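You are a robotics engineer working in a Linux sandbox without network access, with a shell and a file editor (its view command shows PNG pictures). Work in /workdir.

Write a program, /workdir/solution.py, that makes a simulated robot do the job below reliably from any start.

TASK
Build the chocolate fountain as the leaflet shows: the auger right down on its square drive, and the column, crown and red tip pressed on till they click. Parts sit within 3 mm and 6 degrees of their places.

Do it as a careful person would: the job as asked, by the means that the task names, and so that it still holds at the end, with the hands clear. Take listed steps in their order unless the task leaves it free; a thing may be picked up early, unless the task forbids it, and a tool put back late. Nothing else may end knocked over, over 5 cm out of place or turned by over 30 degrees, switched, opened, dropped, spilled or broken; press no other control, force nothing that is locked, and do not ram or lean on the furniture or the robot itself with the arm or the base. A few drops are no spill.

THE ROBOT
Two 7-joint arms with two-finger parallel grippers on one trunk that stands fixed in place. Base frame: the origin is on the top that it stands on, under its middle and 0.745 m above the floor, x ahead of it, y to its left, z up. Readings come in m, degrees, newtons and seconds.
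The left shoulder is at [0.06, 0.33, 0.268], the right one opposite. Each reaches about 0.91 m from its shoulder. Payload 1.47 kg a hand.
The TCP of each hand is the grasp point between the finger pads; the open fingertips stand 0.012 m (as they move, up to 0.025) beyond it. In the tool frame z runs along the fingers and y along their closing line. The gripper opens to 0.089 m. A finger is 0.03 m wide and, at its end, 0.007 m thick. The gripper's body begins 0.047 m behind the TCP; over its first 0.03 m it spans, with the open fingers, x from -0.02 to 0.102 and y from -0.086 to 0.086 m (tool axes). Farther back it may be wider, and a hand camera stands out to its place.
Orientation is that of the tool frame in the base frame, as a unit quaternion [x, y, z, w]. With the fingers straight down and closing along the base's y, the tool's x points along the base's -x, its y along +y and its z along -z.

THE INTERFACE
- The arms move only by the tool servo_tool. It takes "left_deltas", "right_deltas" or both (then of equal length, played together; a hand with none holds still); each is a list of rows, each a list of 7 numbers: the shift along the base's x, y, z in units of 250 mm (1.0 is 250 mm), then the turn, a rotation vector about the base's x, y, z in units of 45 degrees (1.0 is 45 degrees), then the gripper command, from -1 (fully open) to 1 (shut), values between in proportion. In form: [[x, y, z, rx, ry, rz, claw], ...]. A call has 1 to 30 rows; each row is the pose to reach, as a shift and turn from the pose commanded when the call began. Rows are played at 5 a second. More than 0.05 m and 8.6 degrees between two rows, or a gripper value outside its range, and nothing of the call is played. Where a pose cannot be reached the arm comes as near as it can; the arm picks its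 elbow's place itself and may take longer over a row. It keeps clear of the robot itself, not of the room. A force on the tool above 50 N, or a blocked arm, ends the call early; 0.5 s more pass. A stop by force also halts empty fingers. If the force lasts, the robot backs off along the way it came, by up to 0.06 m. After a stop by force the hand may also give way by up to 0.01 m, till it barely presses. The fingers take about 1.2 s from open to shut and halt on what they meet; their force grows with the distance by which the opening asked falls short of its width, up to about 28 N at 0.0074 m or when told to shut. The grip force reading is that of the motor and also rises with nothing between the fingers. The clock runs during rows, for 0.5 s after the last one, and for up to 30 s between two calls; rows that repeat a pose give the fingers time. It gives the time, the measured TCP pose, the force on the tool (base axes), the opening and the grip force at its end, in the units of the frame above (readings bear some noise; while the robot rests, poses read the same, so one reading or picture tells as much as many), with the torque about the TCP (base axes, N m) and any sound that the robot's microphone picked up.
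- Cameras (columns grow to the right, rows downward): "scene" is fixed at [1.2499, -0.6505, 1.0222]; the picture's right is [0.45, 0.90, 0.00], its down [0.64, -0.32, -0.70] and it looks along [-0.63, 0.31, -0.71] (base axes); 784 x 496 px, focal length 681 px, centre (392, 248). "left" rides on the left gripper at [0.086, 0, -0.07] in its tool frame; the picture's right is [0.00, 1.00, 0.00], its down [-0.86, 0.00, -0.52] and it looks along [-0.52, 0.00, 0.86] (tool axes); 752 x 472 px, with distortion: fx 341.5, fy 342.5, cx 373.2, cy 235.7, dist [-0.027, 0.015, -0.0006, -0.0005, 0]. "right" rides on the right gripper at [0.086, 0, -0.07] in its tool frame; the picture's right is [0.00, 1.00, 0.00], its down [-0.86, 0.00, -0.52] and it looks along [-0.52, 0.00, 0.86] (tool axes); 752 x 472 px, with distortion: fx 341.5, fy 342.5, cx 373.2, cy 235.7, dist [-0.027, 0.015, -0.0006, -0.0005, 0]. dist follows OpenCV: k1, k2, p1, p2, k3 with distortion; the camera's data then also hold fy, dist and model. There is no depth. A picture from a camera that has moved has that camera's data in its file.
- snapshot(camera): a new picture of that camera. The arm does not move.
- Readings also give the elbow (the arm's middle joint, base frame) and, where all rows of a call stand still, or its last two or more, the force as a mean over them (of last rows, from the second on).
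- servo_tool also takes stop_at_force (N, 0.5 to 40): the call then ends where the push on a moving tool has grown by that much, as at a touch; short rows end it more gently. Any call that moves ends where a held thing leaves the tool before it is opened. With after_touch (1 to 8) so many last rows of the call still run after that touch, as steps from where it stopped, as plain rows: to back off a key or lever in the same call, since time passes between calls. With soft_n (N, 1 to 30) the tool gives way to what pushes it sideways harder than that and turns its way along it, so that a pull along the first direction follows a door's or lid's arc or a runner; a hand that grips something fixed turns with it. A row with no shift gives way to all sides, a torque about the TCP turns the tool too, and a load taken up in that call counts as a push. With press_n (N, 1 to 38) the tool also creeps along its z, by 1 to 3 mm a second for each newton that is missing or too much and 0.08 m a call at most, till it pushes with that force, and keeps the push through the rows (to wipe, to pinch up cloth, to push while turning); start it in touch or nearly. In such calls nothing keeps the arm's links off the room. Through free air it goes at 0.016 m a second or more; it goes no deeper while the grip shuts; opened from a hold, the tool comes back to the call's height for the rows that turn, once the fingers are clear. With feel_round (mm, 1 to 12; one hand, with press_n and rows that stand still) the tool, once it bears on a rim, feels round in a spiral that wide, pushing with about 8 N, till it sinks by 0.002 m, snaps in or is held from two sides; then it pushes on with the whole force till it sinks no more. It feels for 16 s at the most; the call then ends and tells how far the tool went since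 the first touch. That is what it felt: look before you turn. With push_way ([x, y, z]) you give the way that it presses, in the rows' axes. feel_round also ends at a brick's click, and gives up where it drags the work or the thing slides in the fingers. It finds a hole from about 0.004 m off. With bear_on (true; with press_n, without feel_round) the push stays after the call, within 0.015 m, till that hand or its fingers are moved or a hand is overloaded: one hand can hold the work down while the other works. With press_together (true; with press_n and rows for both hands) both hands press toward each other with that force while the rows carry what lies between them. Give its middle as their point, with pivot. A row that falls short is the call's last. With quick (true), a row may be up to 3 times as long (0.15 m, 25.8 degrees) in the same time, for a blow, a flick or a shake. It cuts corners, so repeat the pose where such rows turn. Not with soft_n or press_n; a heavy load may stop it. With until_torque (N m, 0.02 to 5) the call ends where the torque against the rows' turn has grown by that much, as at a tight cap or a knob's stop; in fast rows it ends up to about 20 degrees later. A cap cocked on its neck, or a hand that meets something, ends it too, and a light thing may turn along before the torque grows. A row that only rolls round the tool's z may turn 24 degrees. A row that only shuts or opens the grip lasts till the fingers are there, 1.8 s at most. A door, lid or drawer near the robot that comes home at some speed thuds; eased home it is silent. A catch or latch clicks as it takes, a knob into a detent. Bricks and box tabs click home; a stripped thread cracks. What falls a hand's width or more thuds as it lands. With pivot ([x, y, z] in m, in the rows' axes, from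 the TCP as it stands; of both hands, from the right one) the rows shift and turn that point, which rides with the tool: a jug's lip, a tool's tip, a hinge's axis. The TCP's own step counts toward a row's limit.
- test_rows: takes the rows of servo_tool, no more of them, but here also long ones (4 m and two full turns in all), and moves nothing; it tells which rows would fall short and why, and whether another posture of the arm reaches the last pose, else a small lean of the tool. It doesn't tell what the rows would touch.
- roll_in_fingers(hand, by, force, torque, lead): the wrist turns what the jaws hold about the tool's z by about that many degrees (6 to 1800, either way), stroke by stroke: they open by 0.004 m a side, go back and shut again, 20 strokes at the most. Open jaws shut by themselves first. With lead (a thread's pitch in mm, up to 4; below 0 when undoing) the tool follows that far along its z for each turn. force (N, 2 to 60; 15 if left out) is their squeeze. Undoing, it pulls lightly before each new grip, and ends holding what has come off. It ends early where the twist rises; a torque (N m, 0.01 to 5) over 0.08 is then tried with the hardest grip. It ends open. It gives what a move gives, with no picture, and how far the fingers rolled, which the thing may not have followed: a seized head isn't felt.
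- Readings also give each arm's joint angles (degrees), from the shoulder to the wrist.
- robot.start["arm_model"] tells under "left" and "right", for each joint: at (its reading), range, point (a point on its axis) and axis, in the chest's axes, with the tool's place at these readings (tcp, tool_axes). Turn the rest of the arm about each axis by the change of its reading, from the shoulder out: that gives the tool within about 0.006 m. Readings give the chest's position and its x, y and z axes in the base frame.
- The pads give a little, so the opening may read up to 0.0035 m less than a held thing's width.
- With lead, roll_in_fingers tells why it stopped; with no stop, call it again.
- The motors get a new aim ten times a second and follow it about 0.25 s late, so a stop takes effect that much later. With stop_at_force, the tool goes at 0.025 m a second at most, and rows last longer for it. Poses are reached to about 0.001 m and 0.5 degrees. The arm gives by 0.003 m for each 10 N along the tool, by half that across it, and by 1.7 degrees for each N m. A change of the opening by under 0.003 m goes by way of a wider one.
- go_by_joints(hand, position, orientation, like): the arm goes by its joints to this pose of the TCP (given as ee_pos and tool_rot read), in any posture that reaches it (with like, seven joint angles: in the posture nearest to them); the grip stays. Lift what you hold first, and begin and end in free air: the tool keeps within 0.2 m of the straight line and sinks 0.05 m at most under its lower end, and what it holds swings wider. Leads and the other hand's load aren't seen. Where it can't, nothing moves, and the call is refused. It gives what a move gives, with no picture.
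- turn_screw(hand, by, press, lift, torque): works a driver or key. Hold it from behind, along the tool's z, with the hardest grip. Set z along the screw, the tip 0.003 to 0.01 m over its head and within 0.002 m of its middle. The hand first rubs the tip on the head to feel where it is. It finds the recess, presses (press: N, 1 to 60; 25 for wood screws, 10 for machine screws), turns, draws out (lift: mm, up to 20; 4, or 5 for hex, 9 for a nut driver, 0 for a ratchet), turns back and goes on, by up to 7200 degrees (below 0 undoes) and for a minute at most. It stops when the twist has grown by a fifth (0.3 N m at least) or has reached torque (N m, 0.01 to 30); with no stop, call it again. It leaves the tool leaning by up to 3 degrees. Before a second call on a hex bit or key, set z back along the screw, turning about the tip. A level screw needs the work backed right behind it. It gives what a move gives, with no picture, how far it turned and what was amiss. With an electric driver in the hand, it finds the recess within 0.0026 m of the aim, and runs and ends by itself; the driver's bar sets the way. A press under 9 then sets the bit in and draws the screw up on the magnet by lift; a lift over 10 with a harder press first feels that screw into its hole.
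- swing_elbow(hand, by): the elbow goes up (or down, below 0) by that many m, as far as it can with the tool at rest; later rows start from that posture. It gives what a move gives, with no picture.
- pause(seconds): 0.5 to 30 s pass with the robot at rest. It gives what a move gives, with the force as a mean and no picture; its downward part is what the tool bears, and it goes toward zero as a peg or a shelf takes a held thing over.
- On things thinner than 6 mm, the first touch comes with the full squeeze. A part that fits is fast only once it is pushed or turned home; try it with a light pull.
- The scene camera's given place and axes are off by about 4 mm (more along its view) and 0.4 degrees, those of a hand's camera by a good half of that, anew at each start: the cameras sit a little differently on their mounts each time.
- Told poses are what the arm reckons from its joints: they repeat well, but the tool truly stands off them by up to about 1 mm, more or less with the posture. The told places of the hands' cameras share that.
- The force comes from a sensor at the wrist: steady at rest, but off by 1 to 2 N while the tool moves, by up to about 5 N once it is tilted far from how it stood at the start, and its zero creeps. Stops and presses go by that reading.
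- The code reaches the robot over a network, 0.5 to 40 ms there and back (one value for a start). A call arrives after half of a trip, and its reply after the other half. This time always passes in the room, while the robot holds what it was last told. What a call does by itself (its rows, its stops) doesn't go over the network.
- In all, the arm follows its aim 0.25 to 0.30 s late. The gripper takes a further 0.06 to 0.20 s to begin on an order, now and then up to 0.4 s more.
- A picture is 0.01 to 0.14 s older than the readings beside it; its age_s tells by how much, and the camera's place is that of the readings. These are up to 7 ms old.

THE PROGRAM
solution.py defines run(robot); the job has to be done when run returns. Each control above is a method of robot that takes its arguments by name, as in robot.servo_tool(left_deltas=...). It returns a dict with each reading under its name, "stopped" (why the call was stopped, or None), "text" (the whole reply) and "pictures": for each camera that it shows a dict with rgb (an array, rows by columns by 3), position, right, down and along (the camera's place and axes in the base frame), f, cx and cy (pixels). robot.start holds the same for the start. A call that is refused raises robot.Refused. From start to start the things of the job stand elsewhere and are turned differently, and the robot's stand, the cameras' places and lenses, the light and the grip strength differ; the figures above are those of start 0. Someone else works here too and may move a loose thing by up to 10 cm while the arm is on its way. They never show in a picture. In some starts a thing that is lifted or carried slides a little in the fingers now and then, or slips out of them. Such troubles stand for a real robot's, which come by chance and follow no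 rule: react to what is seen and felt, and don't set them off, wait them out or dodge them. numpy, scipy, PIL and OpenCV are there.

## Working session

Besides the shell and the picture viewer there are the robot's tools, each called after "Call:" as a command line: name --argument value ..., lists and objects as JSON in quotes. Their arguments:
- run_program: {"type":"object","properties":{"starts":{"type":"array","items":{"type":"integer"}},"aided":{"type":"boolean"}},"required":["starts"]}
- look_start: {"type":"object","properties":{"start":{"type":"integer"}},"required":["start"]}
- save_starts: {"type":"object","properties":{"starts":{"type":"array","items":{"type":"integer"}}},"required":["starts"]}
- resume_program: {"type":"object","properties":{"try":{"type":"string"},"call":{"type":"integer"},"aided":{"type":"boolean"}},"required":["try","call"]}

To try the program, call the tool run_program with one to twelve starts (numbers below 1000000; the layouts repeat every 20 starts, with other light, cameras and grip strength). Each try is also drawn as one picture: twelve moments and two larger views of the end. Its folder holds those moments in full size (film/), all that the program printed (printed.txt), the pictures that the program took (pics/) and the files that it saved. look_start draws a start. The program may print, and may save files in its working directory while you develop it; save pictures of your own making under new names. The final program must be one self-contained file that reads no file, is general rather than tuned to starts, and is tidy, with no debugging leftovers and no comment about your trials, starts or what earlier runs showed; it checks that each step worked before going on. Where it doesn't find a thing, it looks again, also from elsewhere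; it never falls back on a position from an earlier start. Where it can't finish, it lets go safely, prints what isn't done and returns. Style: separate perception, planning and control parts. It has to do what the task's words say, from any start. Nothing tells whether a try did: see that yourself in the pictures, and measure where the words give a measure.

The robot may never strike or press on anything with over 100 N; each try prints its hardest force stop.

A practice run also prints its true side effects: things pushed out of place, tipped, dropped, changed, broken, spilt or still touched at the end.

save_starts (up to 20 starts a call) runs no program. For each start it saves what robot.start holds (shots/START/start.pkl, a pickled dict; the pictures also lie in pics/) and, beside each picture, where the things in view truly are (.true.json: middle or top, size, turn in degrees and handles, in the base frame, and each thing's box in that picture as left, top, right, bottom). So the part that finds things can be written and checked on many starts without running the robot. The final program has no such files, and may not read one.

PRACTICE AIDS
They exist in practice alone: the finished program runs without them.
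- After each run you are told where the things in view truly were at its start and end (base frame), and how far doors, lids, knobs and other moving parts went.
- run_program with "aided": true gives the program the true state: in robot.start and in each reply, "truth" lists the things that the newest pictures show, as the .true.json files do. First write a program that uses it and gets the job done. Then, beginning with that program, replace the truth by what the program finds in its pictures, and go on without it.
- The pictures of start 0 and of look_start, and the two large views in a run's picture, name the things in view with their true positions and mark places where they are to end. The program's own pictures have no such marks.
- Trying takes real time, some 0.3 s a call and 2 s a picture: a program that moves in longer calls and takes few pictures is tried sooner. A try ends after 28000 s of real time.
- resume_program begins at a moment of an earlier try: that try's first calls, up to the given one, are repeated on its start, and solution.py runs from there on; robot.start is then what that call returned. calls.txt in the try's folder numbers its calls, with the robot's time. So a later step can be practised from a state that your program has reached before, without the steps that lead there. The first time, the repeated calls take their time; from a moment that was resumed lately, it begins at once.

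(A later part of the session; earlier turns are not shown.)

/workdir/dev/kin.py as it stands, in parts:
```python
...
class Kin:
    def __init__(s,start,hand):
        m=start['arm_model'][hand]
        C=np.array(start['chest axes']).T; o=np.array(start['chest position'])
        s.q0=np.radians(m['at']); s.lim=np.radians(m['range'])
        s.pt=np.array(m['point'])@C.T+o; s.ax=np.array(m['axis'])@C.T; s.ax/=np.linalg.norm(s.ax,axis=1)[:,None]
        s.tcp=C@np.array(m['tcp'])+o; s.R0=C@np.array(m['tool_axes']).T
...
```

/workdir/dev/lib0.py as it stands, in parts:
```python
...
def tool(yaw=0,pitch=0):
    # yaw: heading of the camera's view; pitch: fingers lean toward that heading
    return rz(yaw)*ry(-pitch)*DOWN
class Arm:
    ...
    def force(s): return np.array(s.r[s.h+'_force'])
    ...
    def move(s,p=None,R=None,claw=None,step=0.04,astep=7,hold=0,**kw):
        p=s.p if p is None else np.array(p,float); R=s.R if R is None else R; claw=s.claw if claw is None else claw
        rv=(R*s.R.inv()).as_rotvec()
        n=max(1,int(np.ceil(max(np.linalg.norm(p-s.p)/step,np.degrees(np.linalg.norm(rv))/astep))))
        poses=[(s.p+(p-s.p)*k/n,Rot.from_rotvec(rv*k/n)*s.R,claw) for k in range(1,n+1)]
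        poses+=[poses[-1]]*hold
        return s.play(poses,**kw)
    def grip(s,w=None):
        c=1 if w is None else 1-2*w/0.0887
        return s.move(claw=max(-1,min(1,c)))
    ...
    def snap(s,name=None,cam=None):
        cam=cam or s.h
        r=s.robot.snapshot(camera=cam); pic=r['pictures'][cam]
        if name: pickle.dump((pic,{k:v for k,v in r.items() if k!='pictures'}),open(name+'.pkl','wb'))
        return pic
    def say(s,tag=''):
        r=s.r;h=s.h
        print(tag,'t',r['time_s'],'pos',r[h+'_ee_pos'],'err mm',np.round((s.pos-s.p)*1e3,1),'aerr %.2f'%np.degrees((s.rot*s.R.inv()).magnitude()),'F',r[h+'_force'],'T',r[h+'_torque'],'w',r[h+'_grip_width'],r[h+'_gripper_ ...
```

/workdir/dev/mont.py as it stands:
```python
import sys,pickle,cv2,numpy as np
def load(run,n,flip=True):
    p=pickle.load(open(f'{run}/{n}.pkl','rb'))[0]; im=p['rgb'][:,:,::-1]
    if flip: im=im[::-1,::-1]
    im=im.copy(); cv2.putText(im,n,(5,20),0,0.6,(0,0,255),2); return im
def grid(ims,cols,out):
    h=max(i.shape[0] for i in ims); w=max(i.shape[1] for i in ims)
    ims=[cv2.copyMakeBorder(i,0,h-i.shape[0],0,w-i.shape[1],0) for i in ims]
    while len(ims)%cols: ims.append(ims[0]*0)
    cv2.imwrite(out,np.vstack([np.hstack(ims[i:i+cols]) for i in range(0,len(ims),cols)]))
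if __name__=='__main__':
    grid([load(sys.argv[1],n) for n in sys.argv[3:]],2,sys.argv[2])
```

View /workdir/tmp/a.png

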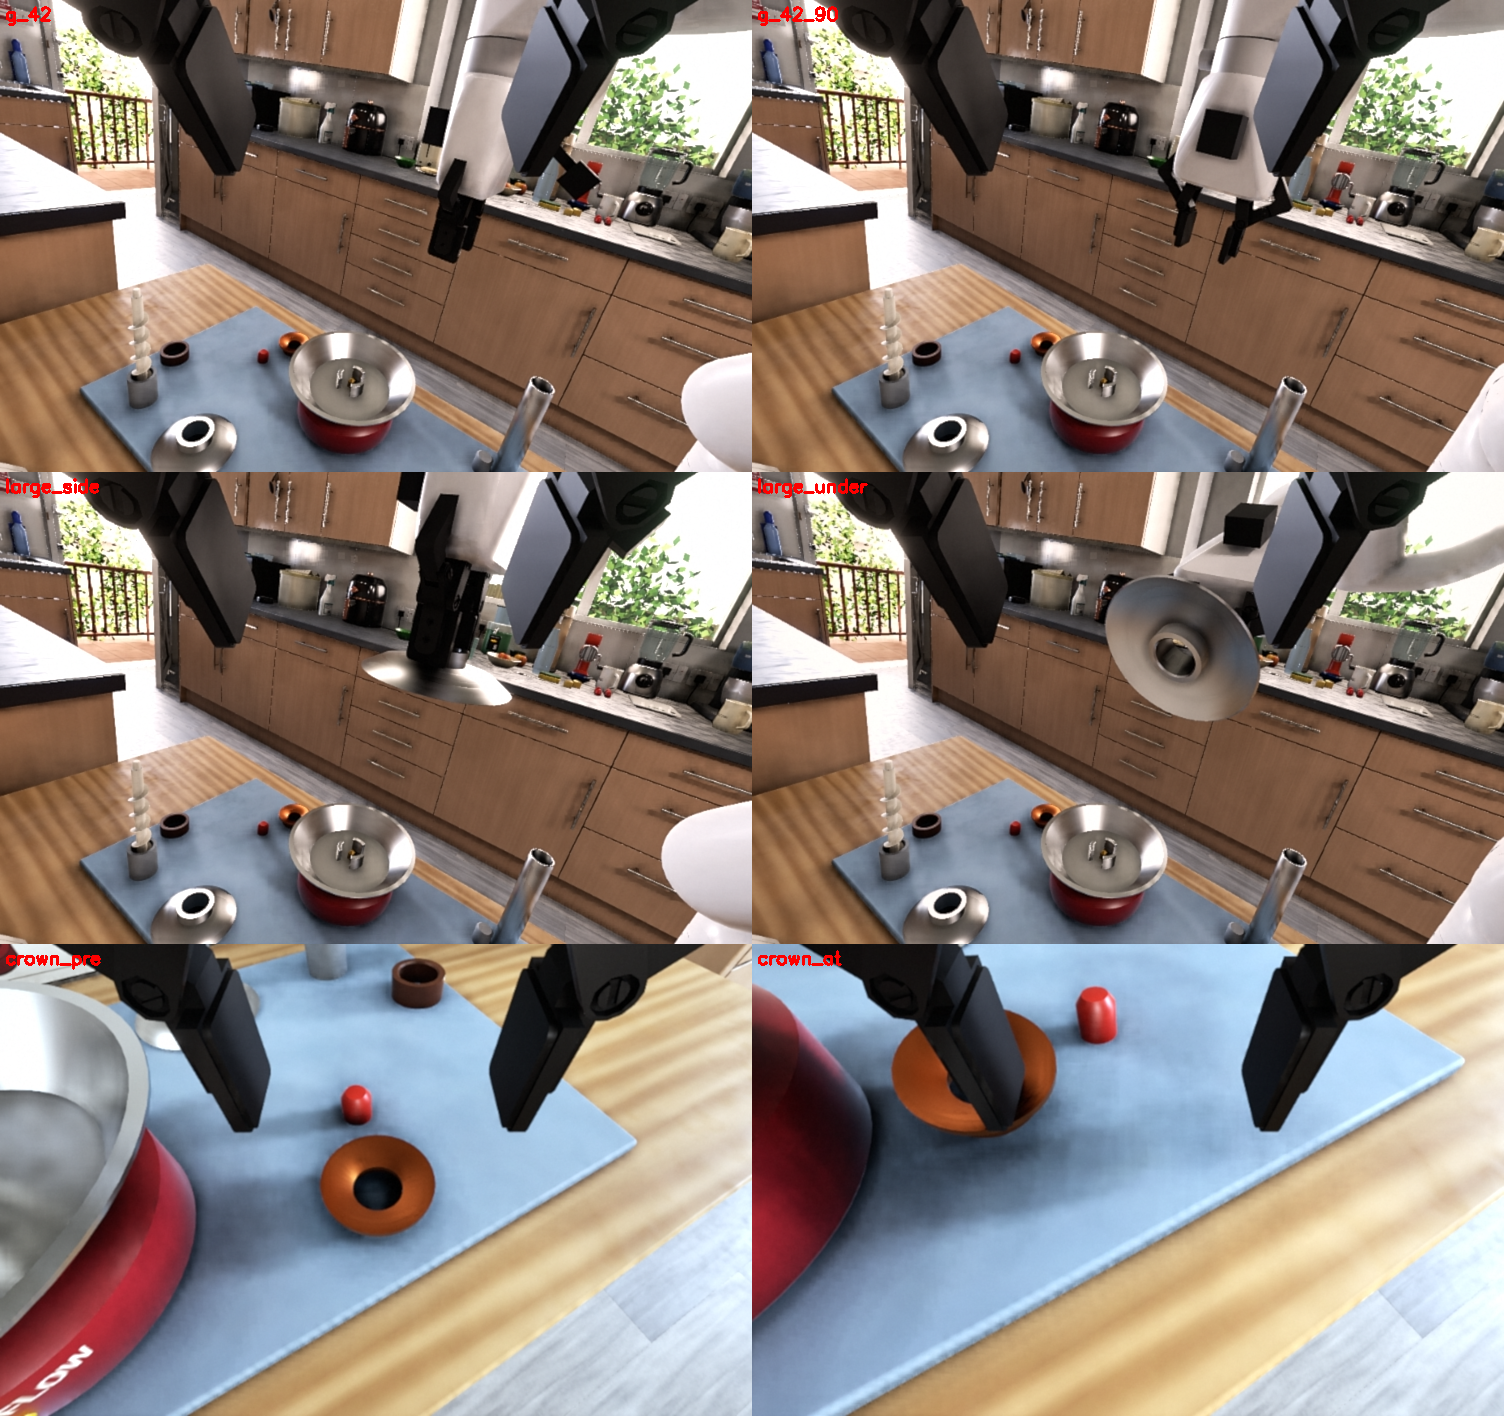

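View /workdir/tmp/b.png

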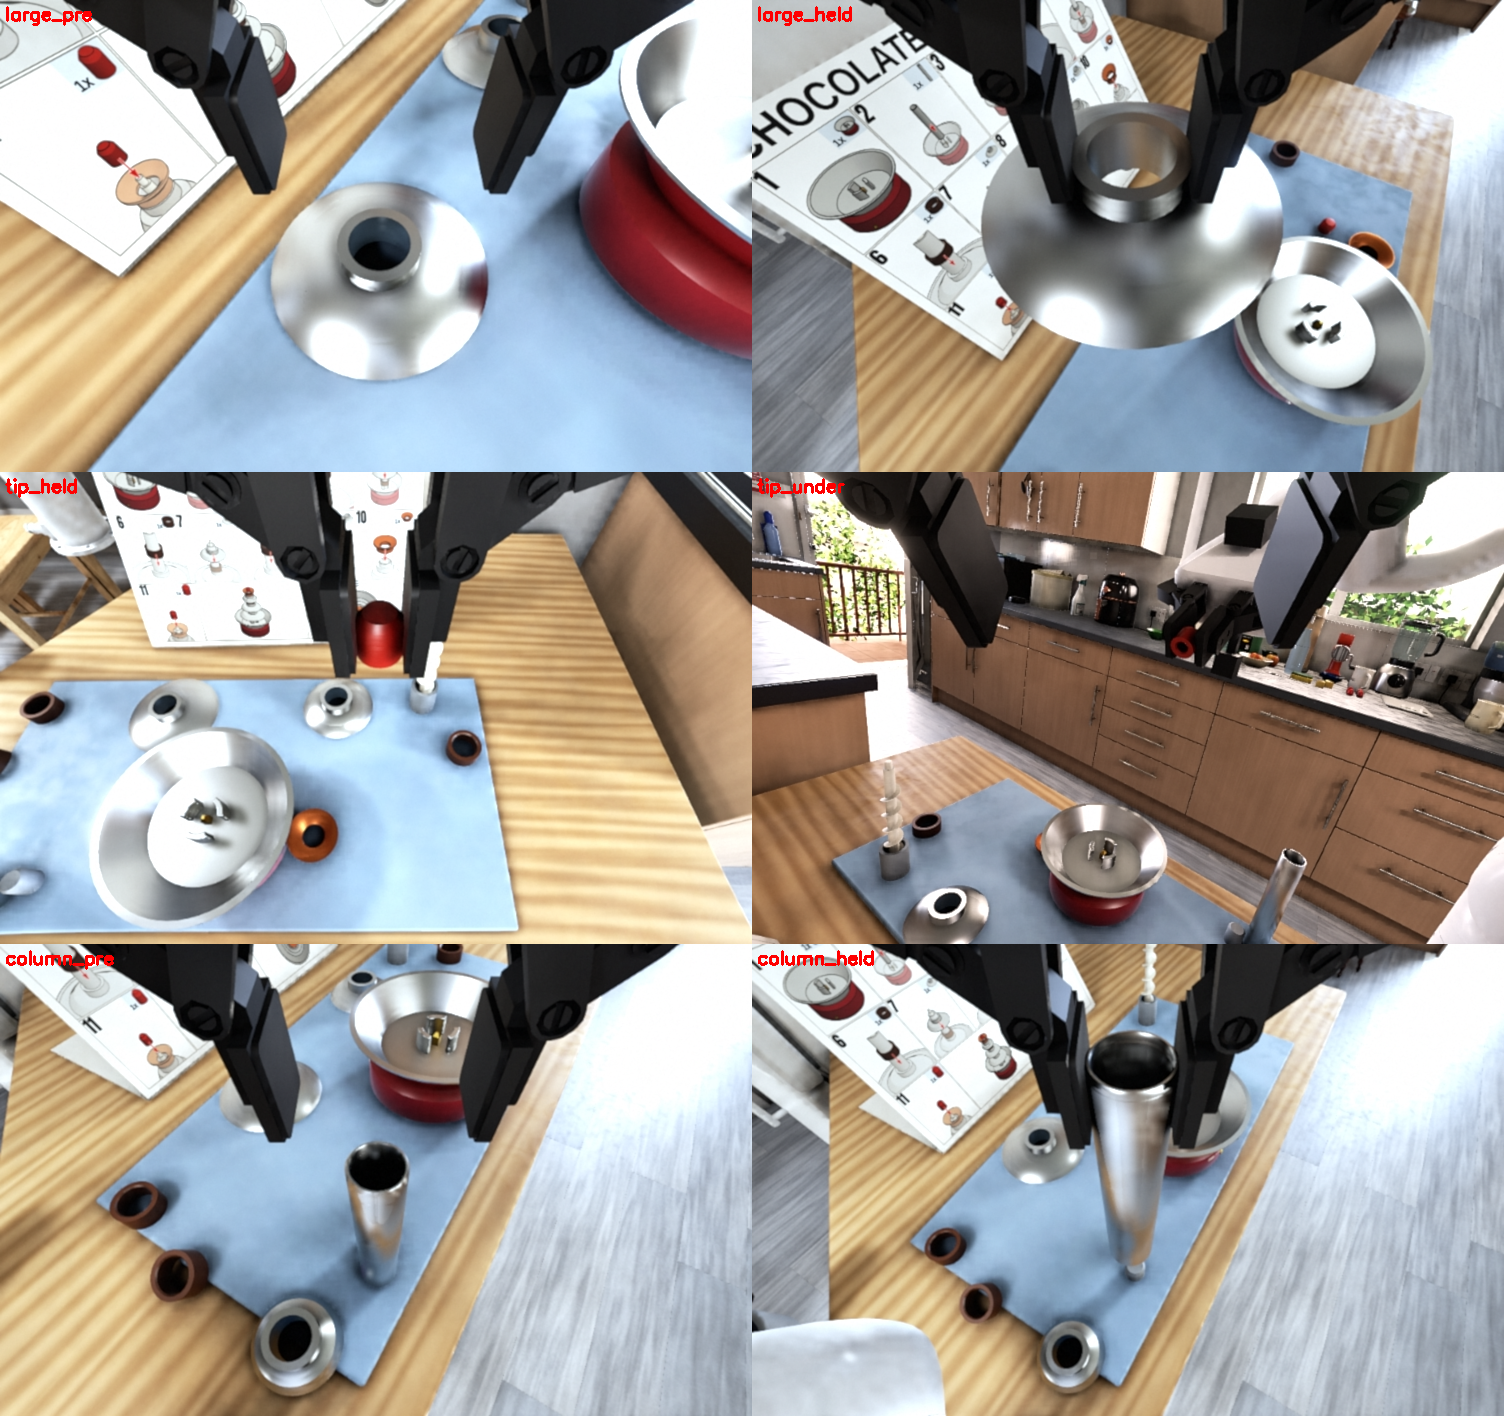

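```bash
cd /workdir; cat > dev/vis0.py <<'E'
import numpy as np, cv2, pickle
from scipy.spatial.transform import Rotation as Rot
class Cam:
    def __init__(s,p):
        s.o=np.array(p['position'],float); s.R=Rot.from_matrix(np.array([p['right'],p['down'],p['along']]).T).as_matrix()
        s.K=np.array([[p['f'],0,p['cx']],[0,p.get('fy',p['f']),p['cy']],[0,0,1]])
        s.im=p['rgb'][:,:,::-1].copy()
        if 'dist' in p: s.im=cv2.undistort(s.im,s.K,np.array(p['dist']))
    def px(s,X):
        c=(np.array(X,float)-s.o)@s.R; return (c@s.K.T)[...,:2]/c[...,2:]
    def plane(s,o,u,v,ur,vr,res=0.00025):
        U,V=np.meshgrid(np.arange(*ur,res),np.arange(*vr,res))
        X=np.array(o)+U[...,None]*np.array(u)+V[...,None]*np.array(v)
        q=s.px(X).astype(np.float32)
        im=cv2.remap(s.im,q[...,0],q[...,1],cv2.INTER_CUBIC)
        return im
def ticks(im,ur,vr,res,step=0.01,lab=2):
    im=im.copy(); o=im.copy()
    for k in range(int(np.ceil(ur[0]/step)),int(ur[1]/step)+1):
        x=int(round((k*step-ur[0])/res)); cv2.line(o,(x,0),(x,im.shape[0]),(0,255,0) if k else (0,0,255),1)
        if k%lab==0: cv2.putText(im,'%d'%round(k*step*1e3),(x+2,12),0,0.4,(255,0,0),1); cv2.putText(o,'%d'%round(k*step*1e3),(x+2,12),0,0.4,(255,0,0),1)
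    for k in range(int(np.ceil(vr[0]/step)),int(vr[1]/step)+1):
        y=int(round((k*step-vr[0])/res)); cv2.line(o,(0,y),(im.shape[1],y),(0,255,0) if k else (0,0,255),1)
        if k%lab==0: cv2.putText(im,'%d'%round(k*step*1e3),(2,y-2),0,0.4,(255,0,0),1); cv2.putText(o,'%d'%round(k*step*1e3),(2,y-2),0,0.4,(255,0,0),1)
    return cv2.addWeighted(im,0.65,o,0.35,0)
def gam(im,g=0.6): return (255*(im/255.)**g).astype(np.uint8)
E
cat > tmp/g.py <<'E'
import sys; sys.path.insert(0,'dev')
from vis0 import *; from kin import *
np.set_printoptions(precision=3,suppress=True)
d=pickle.load(open('shots/0/start.pkl','rb')); k=Kin(d,'left'); print(k.fk(np.radians([94.4, -42.0, -39.0, 125.0, -18.1, 50.4, -174.1]))[2])
ims=[]
for n,o,u,v in [('g_42',[0.4003,-0.25,0.3397],[-1,0,0],[0,0,-1]),('g_42_90',[0.4003,-0.25+0.03,0.3397],[-1,0,0],[0,0,-1])]:
    c=Cam(pickle.load(open(f'runs/004_start0/{n}.pkl','rb'))[0]); print(c.o)
    ur=(-0.1,0.12); vr=(-0.22,0.04)
    ims.append(ticks(gam(c.plane(o,u,v,ur,vr,0.0003)),ur,vr,0.0003))
cv2.imwrite('tmp/a.png',np.hstack(ims))
E
python3 tmp/g.py
```

```text
[[0.06  0.33  0.268]
 [0.06  0.33  0.268]
 [0.075 0.526 0.486]
 [0.106 0.493 0.513]
 [0.288 0.201 0.583]
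 [0.288 0.201 0.583]
 [0.339 0.092 0.557]]
[0.312 0.095 0.443]
[0.312 0.095 0.443]
```

View /workdir/tmp/a.png

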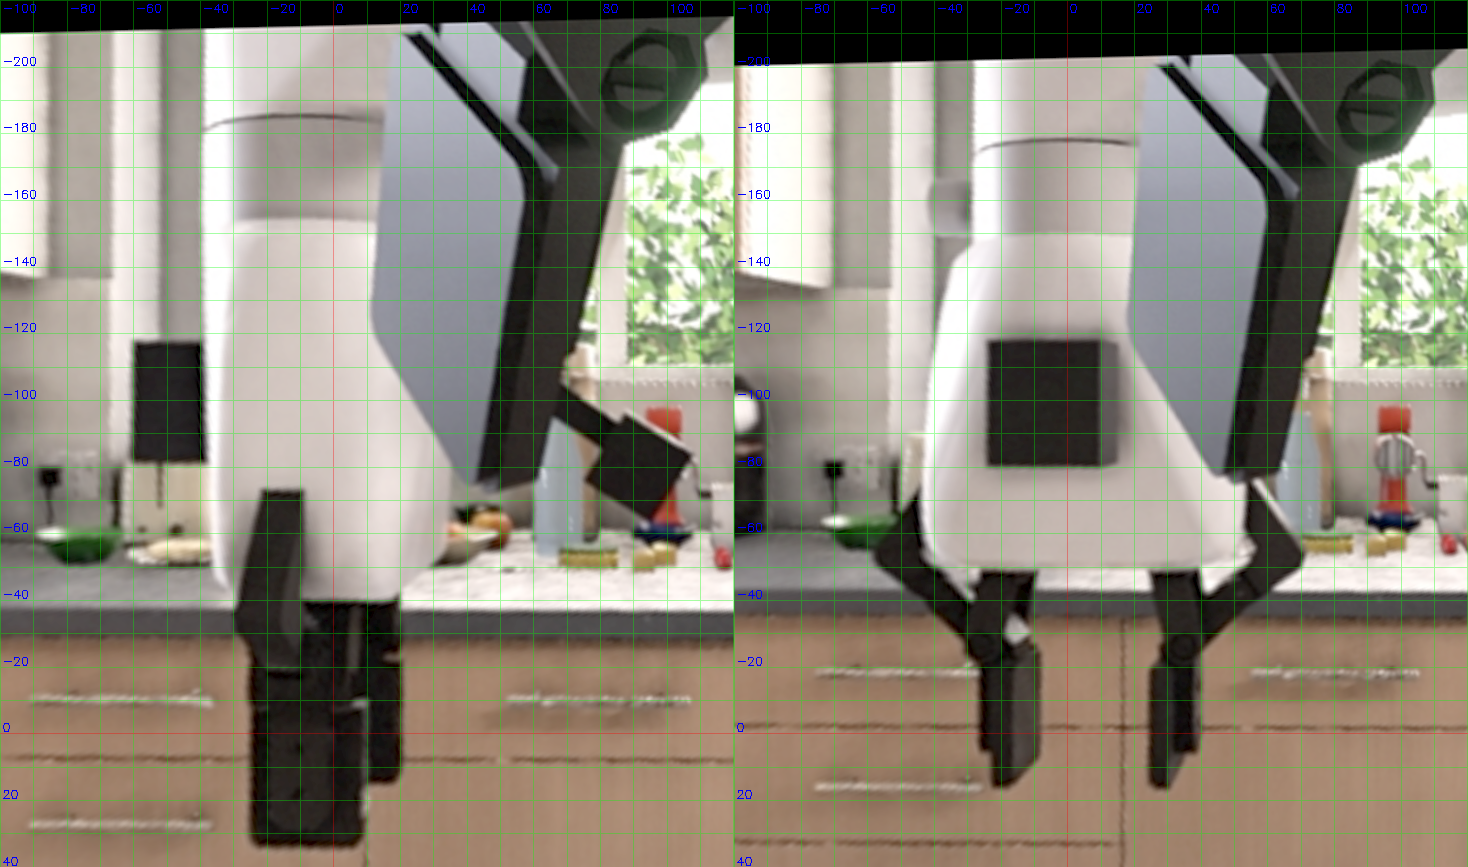

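```bash
cd /workdir; python3 dev/mont.py runs/004_start0 tmp/a.png base0 base2 base4 auger1 spacer1 large_at
```

```text
(no output)
```

View /workdir/tmp/a.png

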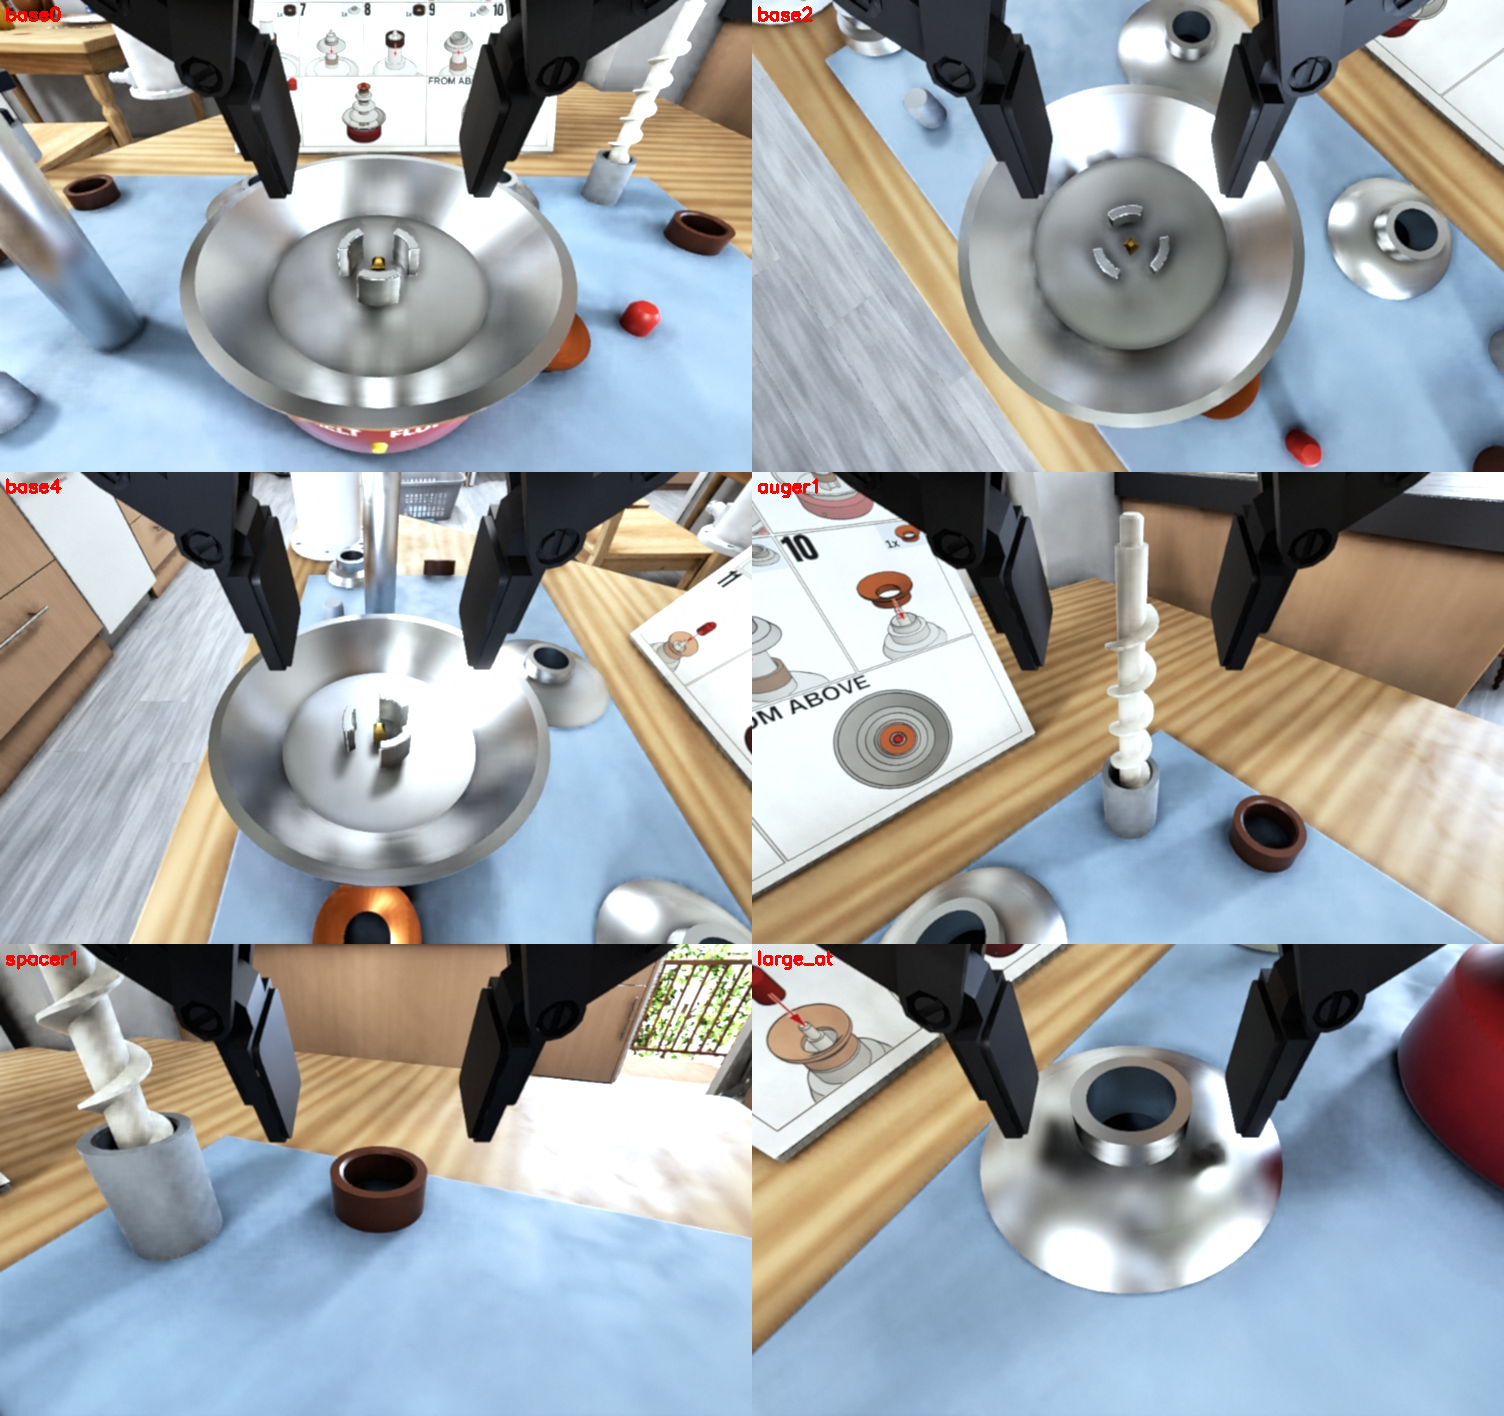

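```bash
cd /workdir; cat > dev/geo.py <<'E'
import sys; sys.path.insert(0,'dev')
from vis0 import *
from scipy.optimize import least_squares
from scipy.ndimage import map_coordinates
np.set_printoptions(precision=2,suppress=True,linewidth=200)
def L(run,n):
    c=Cam(pickle.load(open(f'runs/{run}/{n}.pkl','rb'))[0]); c.o0=c.o.copy(); c.R0=c.R.copy(); c.f=cv2.GaussianBlur(c.im.astype(np.float32),(0,0),0.6); c.n=n
    g=c.f.max(2); m=(g<55).astype(np.uint8); n_,lab=cv2.connectedComponents(m); ids=[i for i in set(lab[-3]) if i]
    c.mask=cv2.dilate(np.isin(lab,ids).astype(np.uint8),np.ones((9,9)))>0
    return c
def setcal(cs,x):
    for c in cs: c.o=c.o0+c.R0@(x[:3]*1e-3); c.R=c.R0@Rot.from_rotvec(np.radians(x[3:6])).as_matrix()
def circ(ctr,r,z,ph): return np.stack([ctr[0]+r*np.cos(ph),ctr[1]+r*np.sin(ph),z+0*ph],-1)*1e-3
def edges(c,P,N,rng):
    t=np.arange(-rng-1,rng+1.01,0.5); Q=P[:,None]+N[:,None]*t[None,:,None]
    S=cv2.remap(c.f,Q[...,0].astype(np.float32),Q[...,1].astype(np.float32),cv2.INTER_CUBIC)
    G=np.linalg.norm(S[:,2:]-S[:,:-2],axis=2); t=t[1:-1]
    pk=(G[:,1:-1]>=G[:,2:])&(G[:,1:-1]>=G[:,:-2]); W=np.sqrt(G[:,1:-1])*pk*np.exp(-0.5*(t[1:-1]/(0.7*rng))**2)
    k=W.argmax(1)+1; i=np.arange(len(P)); a,b,d=G[i,k-1],G[i,k],G[i,k+1]
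    off=t[k]+0.5*np.clip(0.5*(a-d)/(a-2*b+d-1e-6),-1,1)
    h,w=c.mask.shape; ok=(P[:,0]>6)&(P[:,0]<w-6)&(P[:,1]>6)&(P[:,1]<h-6)&(b>5)&(W.max(1)>0)
    ok[ok]&=~c.mask[P[ok,1].astype(int),P[ok,0].astype(int)]
    return P+N*off[:,None],ok
def fit(cs,ctr,circles,cal,free_cal=False,fixz=(),free_ctr=True,sched=(6,4,3,2,2,1.5),arcs=None):
    nc=len(circles); x=np.r_[cal,ctr,np.array(circles,float).ravel()]
    free=np.ones(len(x),bool); free[:6]=free_cal; free[6:8]=free_ctr
    for j in fixz: free[9+2*j]=False
    for rng in sched:
        setcal(cs,x); obs=[]
        for c in cs:
            for j in range(nc):
                ph=np.linspace(0,2*np.pi,180,endpoint=False)
                if arcs and arcs[j] is not None:
                    d=c.o[:2]*1e3-x[6:8]; ph=arcs[j](np.arctan2(d[1],d[0]))
                P=c.px(circ(x[6:8],x[8+2*j],x[9+2*j],ph)); T=c.px(circ(x[6:8],x[8+2*j],x[9+2*j],ph+1e-3))-P
                N=np.stack([T[:,1],-T[:,0]],1); N/=np.linalg.norm(N,axis=1)[:,None]
                E,ok=edges(c,P,N,rng); obs.append((c,j,ph[ok],E[ok],N[ok]))
        def res(y):
            xx=x.copy(); xx[free]=y; setcal(cs,xx)
            return np.concatenate([((c.px(circ(xx[6:8],xx[8+2*j],xx[9+2*j],ph))-E)*N).sum(1) for c,j,ph,E,N in obs]+[xx[:3]/3,xx[3:6]/0.3])
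        s=least_squares(res,x[free],loss='cauchy',f_scale=rng/5); x[free]=s.x
    setcal(cs,x); r=res(x[free])
    print('cal',x[:6],'ctr',x[6:8],'circles',x[8:].reshape(-1,2).tolist().__repr__()[:0],np.round(x[8:].reshape(-1,2),2).tolist(),'med',np.median(abs(r)).round(3))
    return x
def draw(c,ctr,circles,f=3,size=None):
    P=[c.px(circ(ctr,r,z,np.linspace(0,2*np.pi,72))) for r,z in circles]; A=np.vstack(P)
    lo=np.maximum(A.min(0)-15,0).astype(int); hi=np.minimum(A.max(0)+15,c.im.shape[1::-1]).astype(int)
    if size: f=size/max(hi-lo)
    im=cv2.resize(gam(c.im[lo[1]:hi[1],lo[0]:hi[0]],0.8),None,fx=f,fy=f,interpolation=cv2.INTER_CUBIC)
    for p in P:
        for q in (p-lo+0.5)*f-0.5: cv2.circle(im,(int(q[0]*16),int(q[1]*16)),16,(0,255,0),-1,cv2.LINE_AA,4)
    return im[::-1,::-1]
E
cat > tmp/g1.py <<'E'
import sys; sys.path.insert(0,'dev')
from geo import *; from mont import grid
cs=[L('004_start0','base%d'%i) for i in range(5)]+[L('003_start0','base0'),L('003_start0','base1')]
x=fit(cs,[490,-255],[(91,94)],np.zeros(6),True,sched=(10,8,6,4,3,2,2))
x=fit(cs,x[6:8],[(91,92),(85,94),(58,60)],x[:6],True,sched=(6,4,4,3,3,2,2))
grid([draw(c,x[6:8],x[8:].reshape(-1,2),size=740) for c in cs[:4]],2,'tmp/a.png')
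E
python3 tmp/g1.py
```

```text
cal [ 0.02  1.66 -6.97 -0.02  0.3  -0.04] ctr [ 490.83 -254.83] circles  [[93.02, 92.85]] med 0.247
cal [-0.3   1.18 -7.81 -0.16  0.39 -0.15] ctr [ 490.85 -254.8 ] circles  [[93.43, 92.94], [87.28, 92.96], [60.49, 62.52]] med 0.269
```

View /workdir/tmp/a.png

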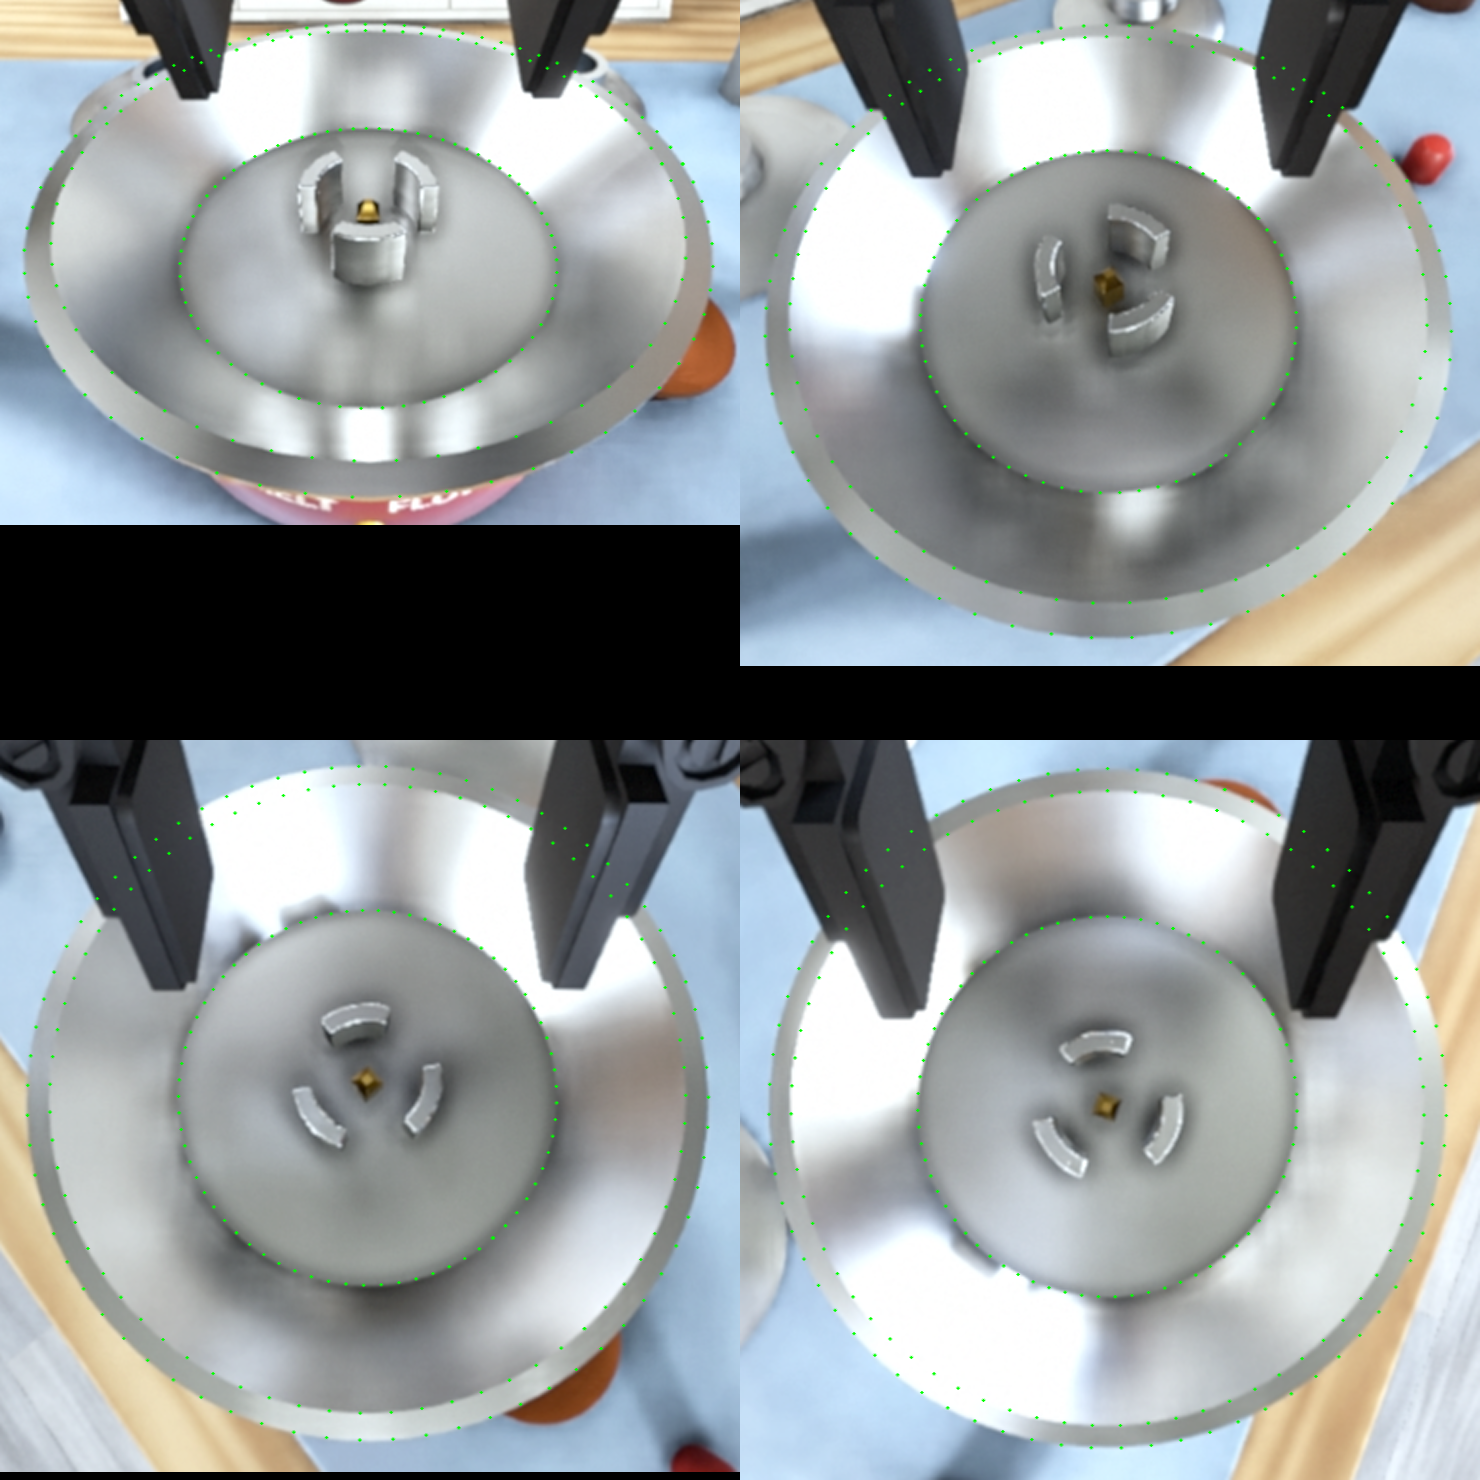

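```bash
cd /workdir; cat >> dev/geo.py <<'E'
def joint(cs,objs,cal,free_cal,sched=(6,4,3,2,2,1.5),verbose=True):
    """objs: list of dict(ctr,circles=[(r,z,freer,freez,arc)],views,freectr). cal: 6 + focal scale (%)"""
    x=list(cal); free=list(free_cal); idx=[]
    for o in objs:
        i0=len(x); x+=list(o['ctr']); free+=[o.get('freectr',True)]*2
        for c in o['circles']: x+=[c[0],c[1]]; free+=[c[2],c[3]]
        idx.append(i0)
    x=np.array(x,float); free=np.array(free,bool)
    for c in cs:
        if not hasattr(c,'K0'): c.K0=c.K.copy()
    def sc(x):
        setcal(cs,x)
        for c in cs: c.K=c.K0.copy(); c.K[0,0]*=1+x[6]/100; c.K[1,1]*=1+x[6]/100
    for rng in sched:
        sc(x); obs=[]
        for o,i0 in zip(objs,idx):
            for c in cs:
                if c.n not in o['views']: continue
                for j,ci in enumerate(o['circles']):
                    d=c.o[:2]*1e3-x[i0:i0+2]; a0=np.arctan2(d[1],d[0]); arc=ci[4] if len(ci)>4 else (0,180)
                    ph=np.radians(np.arange(arc[0]+1,arc[1],3)); ph=a0+np.r_[ph,-ph]
                    k=i0+2+2*j
                    P=c.px(circ(x[i0:i0+2],x[k],x[k+1],ph)); T=c.px(circ(x[i0:i0+2],x[k],x[k+1],ph+1e-3))-P
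                    N=np.stack([T[:,1],-T[:,0]],1); N/=np.linalg.norm(N,axis=1)[:,None]
                    E,ok=edges(c,P,N,rng); obs.append((c,i0,k,ph[ok],E[ok],N[ok]))
        def parts(y):
            xx=x.copy(); xx[free]=y; sc(xx)
            return [((c.px(circ(xx[i0:i0+2],xx[k],xx[k+1],ph))-E)*N).sum(1) for c,i0,k,ph,E,N in obs]+[xx[:3]/5,xx[3:6]/0.5]
        s=least_squares(lambda y:np.concatenate(parts(y)),x[free],loss='cauchy',f_scale=rng/5); x[free]=s.x
    r=parts(x[free]); print('cal',x[:7],'med',np.median(abs(np.concatenate(r))).round(3))
    for o,i0 in zip(objs,idx):
        o['fit']=(x[i0:i0+2],x[i0+2:i0+2+2*len(o['circles'])].reshape(-1,2))
        print('  ',o['name'],o['fit'][0],np.round(o['fit'][1],2).tolist(),{c.n:0 for c in []} or '',[round(float(np.median(abs(np.concatenate([ri for ri,ob in zip(r,obs) if ob[0] is c and ob[1]==i0])))),2) for c in cs if c.n in o['views']])
    return x[:7]
E
cat > tmp/g1.py <<'E'
import sys; sys.path.insert(0,'dev')
from geo import *; from mont import grid
cs=[L('004_start0',n) for n in ['base0','base1','base2','base3','base4','large_pre','large_at','spacer1','auger1','crown_pre','tip_held','column_pre']]+[L('003_start0',n) for n in ('base0','base1','crown0')]
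cs[-3].n='b0'; cs[-2].n='b1'
B=['base0','base1','base2','base3','base4','b0','b1']
objs=[dict(name='base',ctr=[490.5,-255],circles=[(91,94,0,0),(85,94,1,1),(59,64,1,1)],views=B+['tip_held']),
 dict(name='large',ctr=[380,-100],circles=[(60,12,0,1,(0,100)),(21,36,0,0),(16,36,1,0)],views=['large_pre','large_at']),
 dict(name='spacer',ctr=[767,-156],circles=[(21,28,0,0),(16,28,1,0),(21,10,0,0,(0,80))],views=['spacer1','auger1']),
 dict(name='crown',ctr=[645,-305],circles=[(28,28,0,0),(13,20,1,1)],views=['crown_pre','crown0']),
 ]
cal=joint(cs,objs[:1],[0,1,-3,0,0.3,0,0],[1]*6+[0],sched=(6,4,3,2,2))
cal=joint(cs,objs,cal,[1]*6+[0],sched=(6,4,3,2,2))
cal2=joint(cs,objs,cal,[1]*6+[1],sched=(6,4,3,2,2))
D={c.n:c for c in cs}
grid([draw(D[v],*o['fit'],size=500) for o in objs[1:] for v in o['views']],3,'tmp/a.png')
E
python3 tmp/g1.py
```

```text
cal [ 0.96  1.29 -4.01 -0.16  0.04 -0.04  0.  ] med 0.376
   base [ 490.89 -254.79] [[91.0, 94.0], [85.44, 92.98], [59.21, 63.31]]  [0.55, 0.35, 0.24, 0.26, 0.42, 0.4, 0.68, 0.43]
cal [ 0.61  1.61 -3.86 -0.11  0.13  0.05  0.  ] med 0.345
   base [ 490.88 -254.76] [[91.0, 94.0], [85.26, 93.18], [59.1, 63.53]]  [0.48, 0.3, 0.26, 0.35, 0.41, 0.47, 0.65, 0.52]
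   large [ 380.15 -100.32] [[60.0, 11.08], [21.0, 36.0], [15.41, 36.0]]  [0.18, 0.16]
   spacer [ 766.11 -156.32] [[21.0, 28.0], [16.62, 28.0], [21.0, 10.0]]  [0.41, 0.32]
   crown [ 645.31 -305.08] [[28.0, 28.0], [12.47, 20.55]]  [0.22, 0.26]
cal [ 0.61  1.53 -3.2  -0.14  0.13  0.09 -0.44] med 0.337
   base [ 490.89 -254.75] [[91.0, 94.0], [85.24, 93.34], [59.13, 63.6]]  [0.49, 0.27, 0.3, 0.34, 0.45, 0.51, 0.6, 0.54]
   large [ 380.13 -100.36] [[60.0, 11.07], [21.0, 36.0], [15.4, 36.0]]  [0.17, 0.16]
   spacer [ 766.07 -156.4 ] [[21.0, 28.0], [16.59, 28.0], [21.0, 10.0]]  [0.47, 0.31]
   crown [ 645.3  -305.09] [[28.0, 28.0], [12.48, 20.55]]  [0.21, 0.25]
```

View /workdir/tmp/a.png

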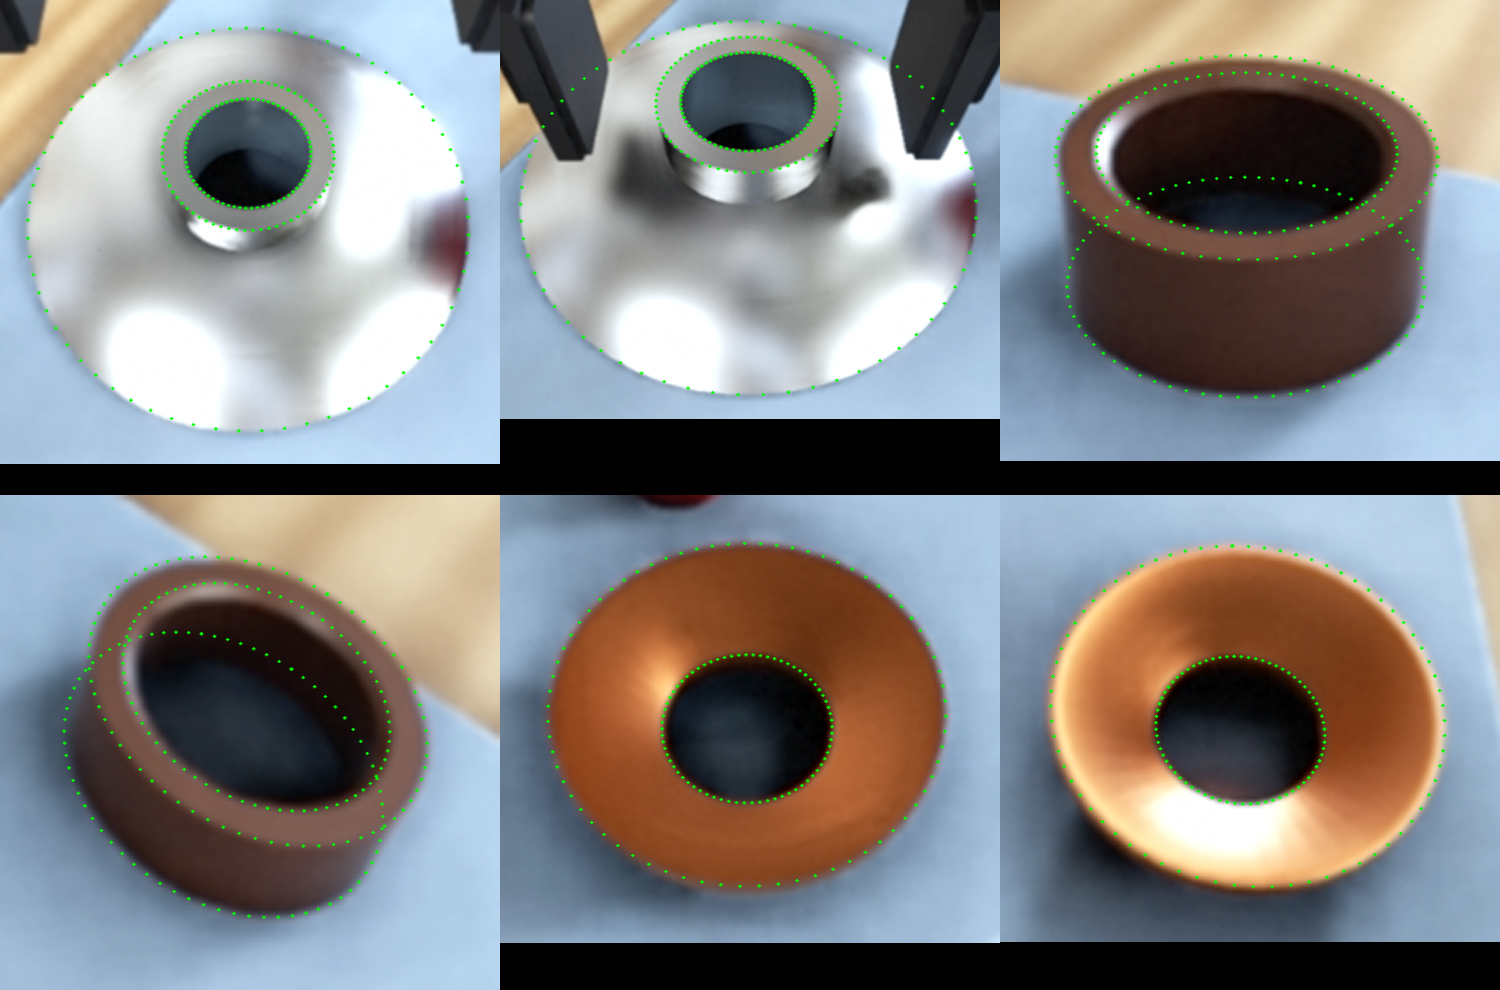

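```bash
cd /workdir; python3 - <<'E'
s=open('dev/lib0.py').read()
s=s.replace("""        print(tag,'t',r['time_s'],'pos',r[h+'_ee_pos'],'err mm',np.round((s.pos-s.p)*1e3,1),'aerr %.2f'%np.degrees((s.rot*s.R.inv()).magnitude()),'F',r[h+'_force'],'T',r[h+'_torque'],'w',r[h+'_grip_width'],r[h+'_gripper_force'],'q',r[h+'_joint angles'],'STOP',r['stopped'],{k:v for k,v in r.items() if not k.startswith(('left','right','chest')) and k not in('text','pictures','time_s','stopped','truth','arm_model')})""",
"""        print(tag,'t',r['time_s'],np.round(s.pos*1e3,1),'e',np.round((s.pos-s.p)*1e3,1),'%.1f'%np.degrees((s.rot*s.R.inv()).magnitude()),'F',r[h+'_force'],'T',r[h+'_torque'],'w',r[h+'_grip_width'],*(['q',r[h+'_joint angles']] if q else []),(r['stopped'] or '')[:110],{k:v for k,v in r.items() if not k.startswith(('left','right','chest','stopped')) and k not in('text','pictures','time_s','stopped','truth','arm_model')} or '')
    def truth(s,name,cam='scene'):
        r=s.robot.snapshot(camera=cam); t=[t for t in r['truth'] if name in t['name']]
        for x in t: print('   truth',x['name'],x['centre'],x['yaw'],x['tilt'],x['foot_top_z'])
        return t""").replace("def say(s,tag=''):","def say(s,tag='',q=False):")
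open('dev/lib0.py','w').write(s)
E
cat dev/lib0.py > solution.py; cat >> solution.py <<'E'
def run(robot):
    a=Arm(robot,'right'); l=Arm(robot,'left')
    T={}
    for t in robot.start['truth']: T.setdefault(t['name'],[]).append(np.array(t['centre']))
    B=T['chocolate fountain base'][0]+[0.0007,0,0]
    print(robot.test_rows(right_deltas=[[2.5,0,0,0,0,0,-1],[-1,0,-1,0,0,0,-1],[0,0,0,0,0,2,-1]])['text'])
    l.move([0.30,0.20,0.40]); l.say('left',1)
    a.move([0.40,-0.25,0.40],tool(100,30),hold=2); a.say('',1); a.snap('room1')
    a.move([0.40,-0.25,0.40],tool(150,40),hold=2); a.say('',1); a.snap('room2')
    R=tool(90)
    a.move([0.40,-0.25,0.36],R)
    c=T['fountain column'][0]
    a.move([c[0],c[1],0.26],R,claw=-0.3,hold=2)
    a.move([c[0],c[1],0.168],step=0.01,hold=2); a.say('at',1); a.snap('col_at')
    a.grip(); a.say('grip')
    a.move([c[0],c[1],0.27],step=0.02); a.move([B[0],B[1],0.27],step=0.02,hold=2); a.say('over',1); a.snap('col_over'); a.truth('column')
    a.move([B[0],B[1],0.247],step=0.005,hold=2); a.say(); a.snap('col_near')
    for k in range(32):
        a.move(a.p-[0,0,0.001],hold=1); a.say('dn')
        if a.force[2]>30 or a.r['stopped']: break
    a.truth('column')
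    a.grip(0.06); a.say('open'); a.move(a.p+[0,0,0.06],step=0.02,hold=2); a.snap('col_done'); a.truth('column')
E
```

```text
(no output)
```

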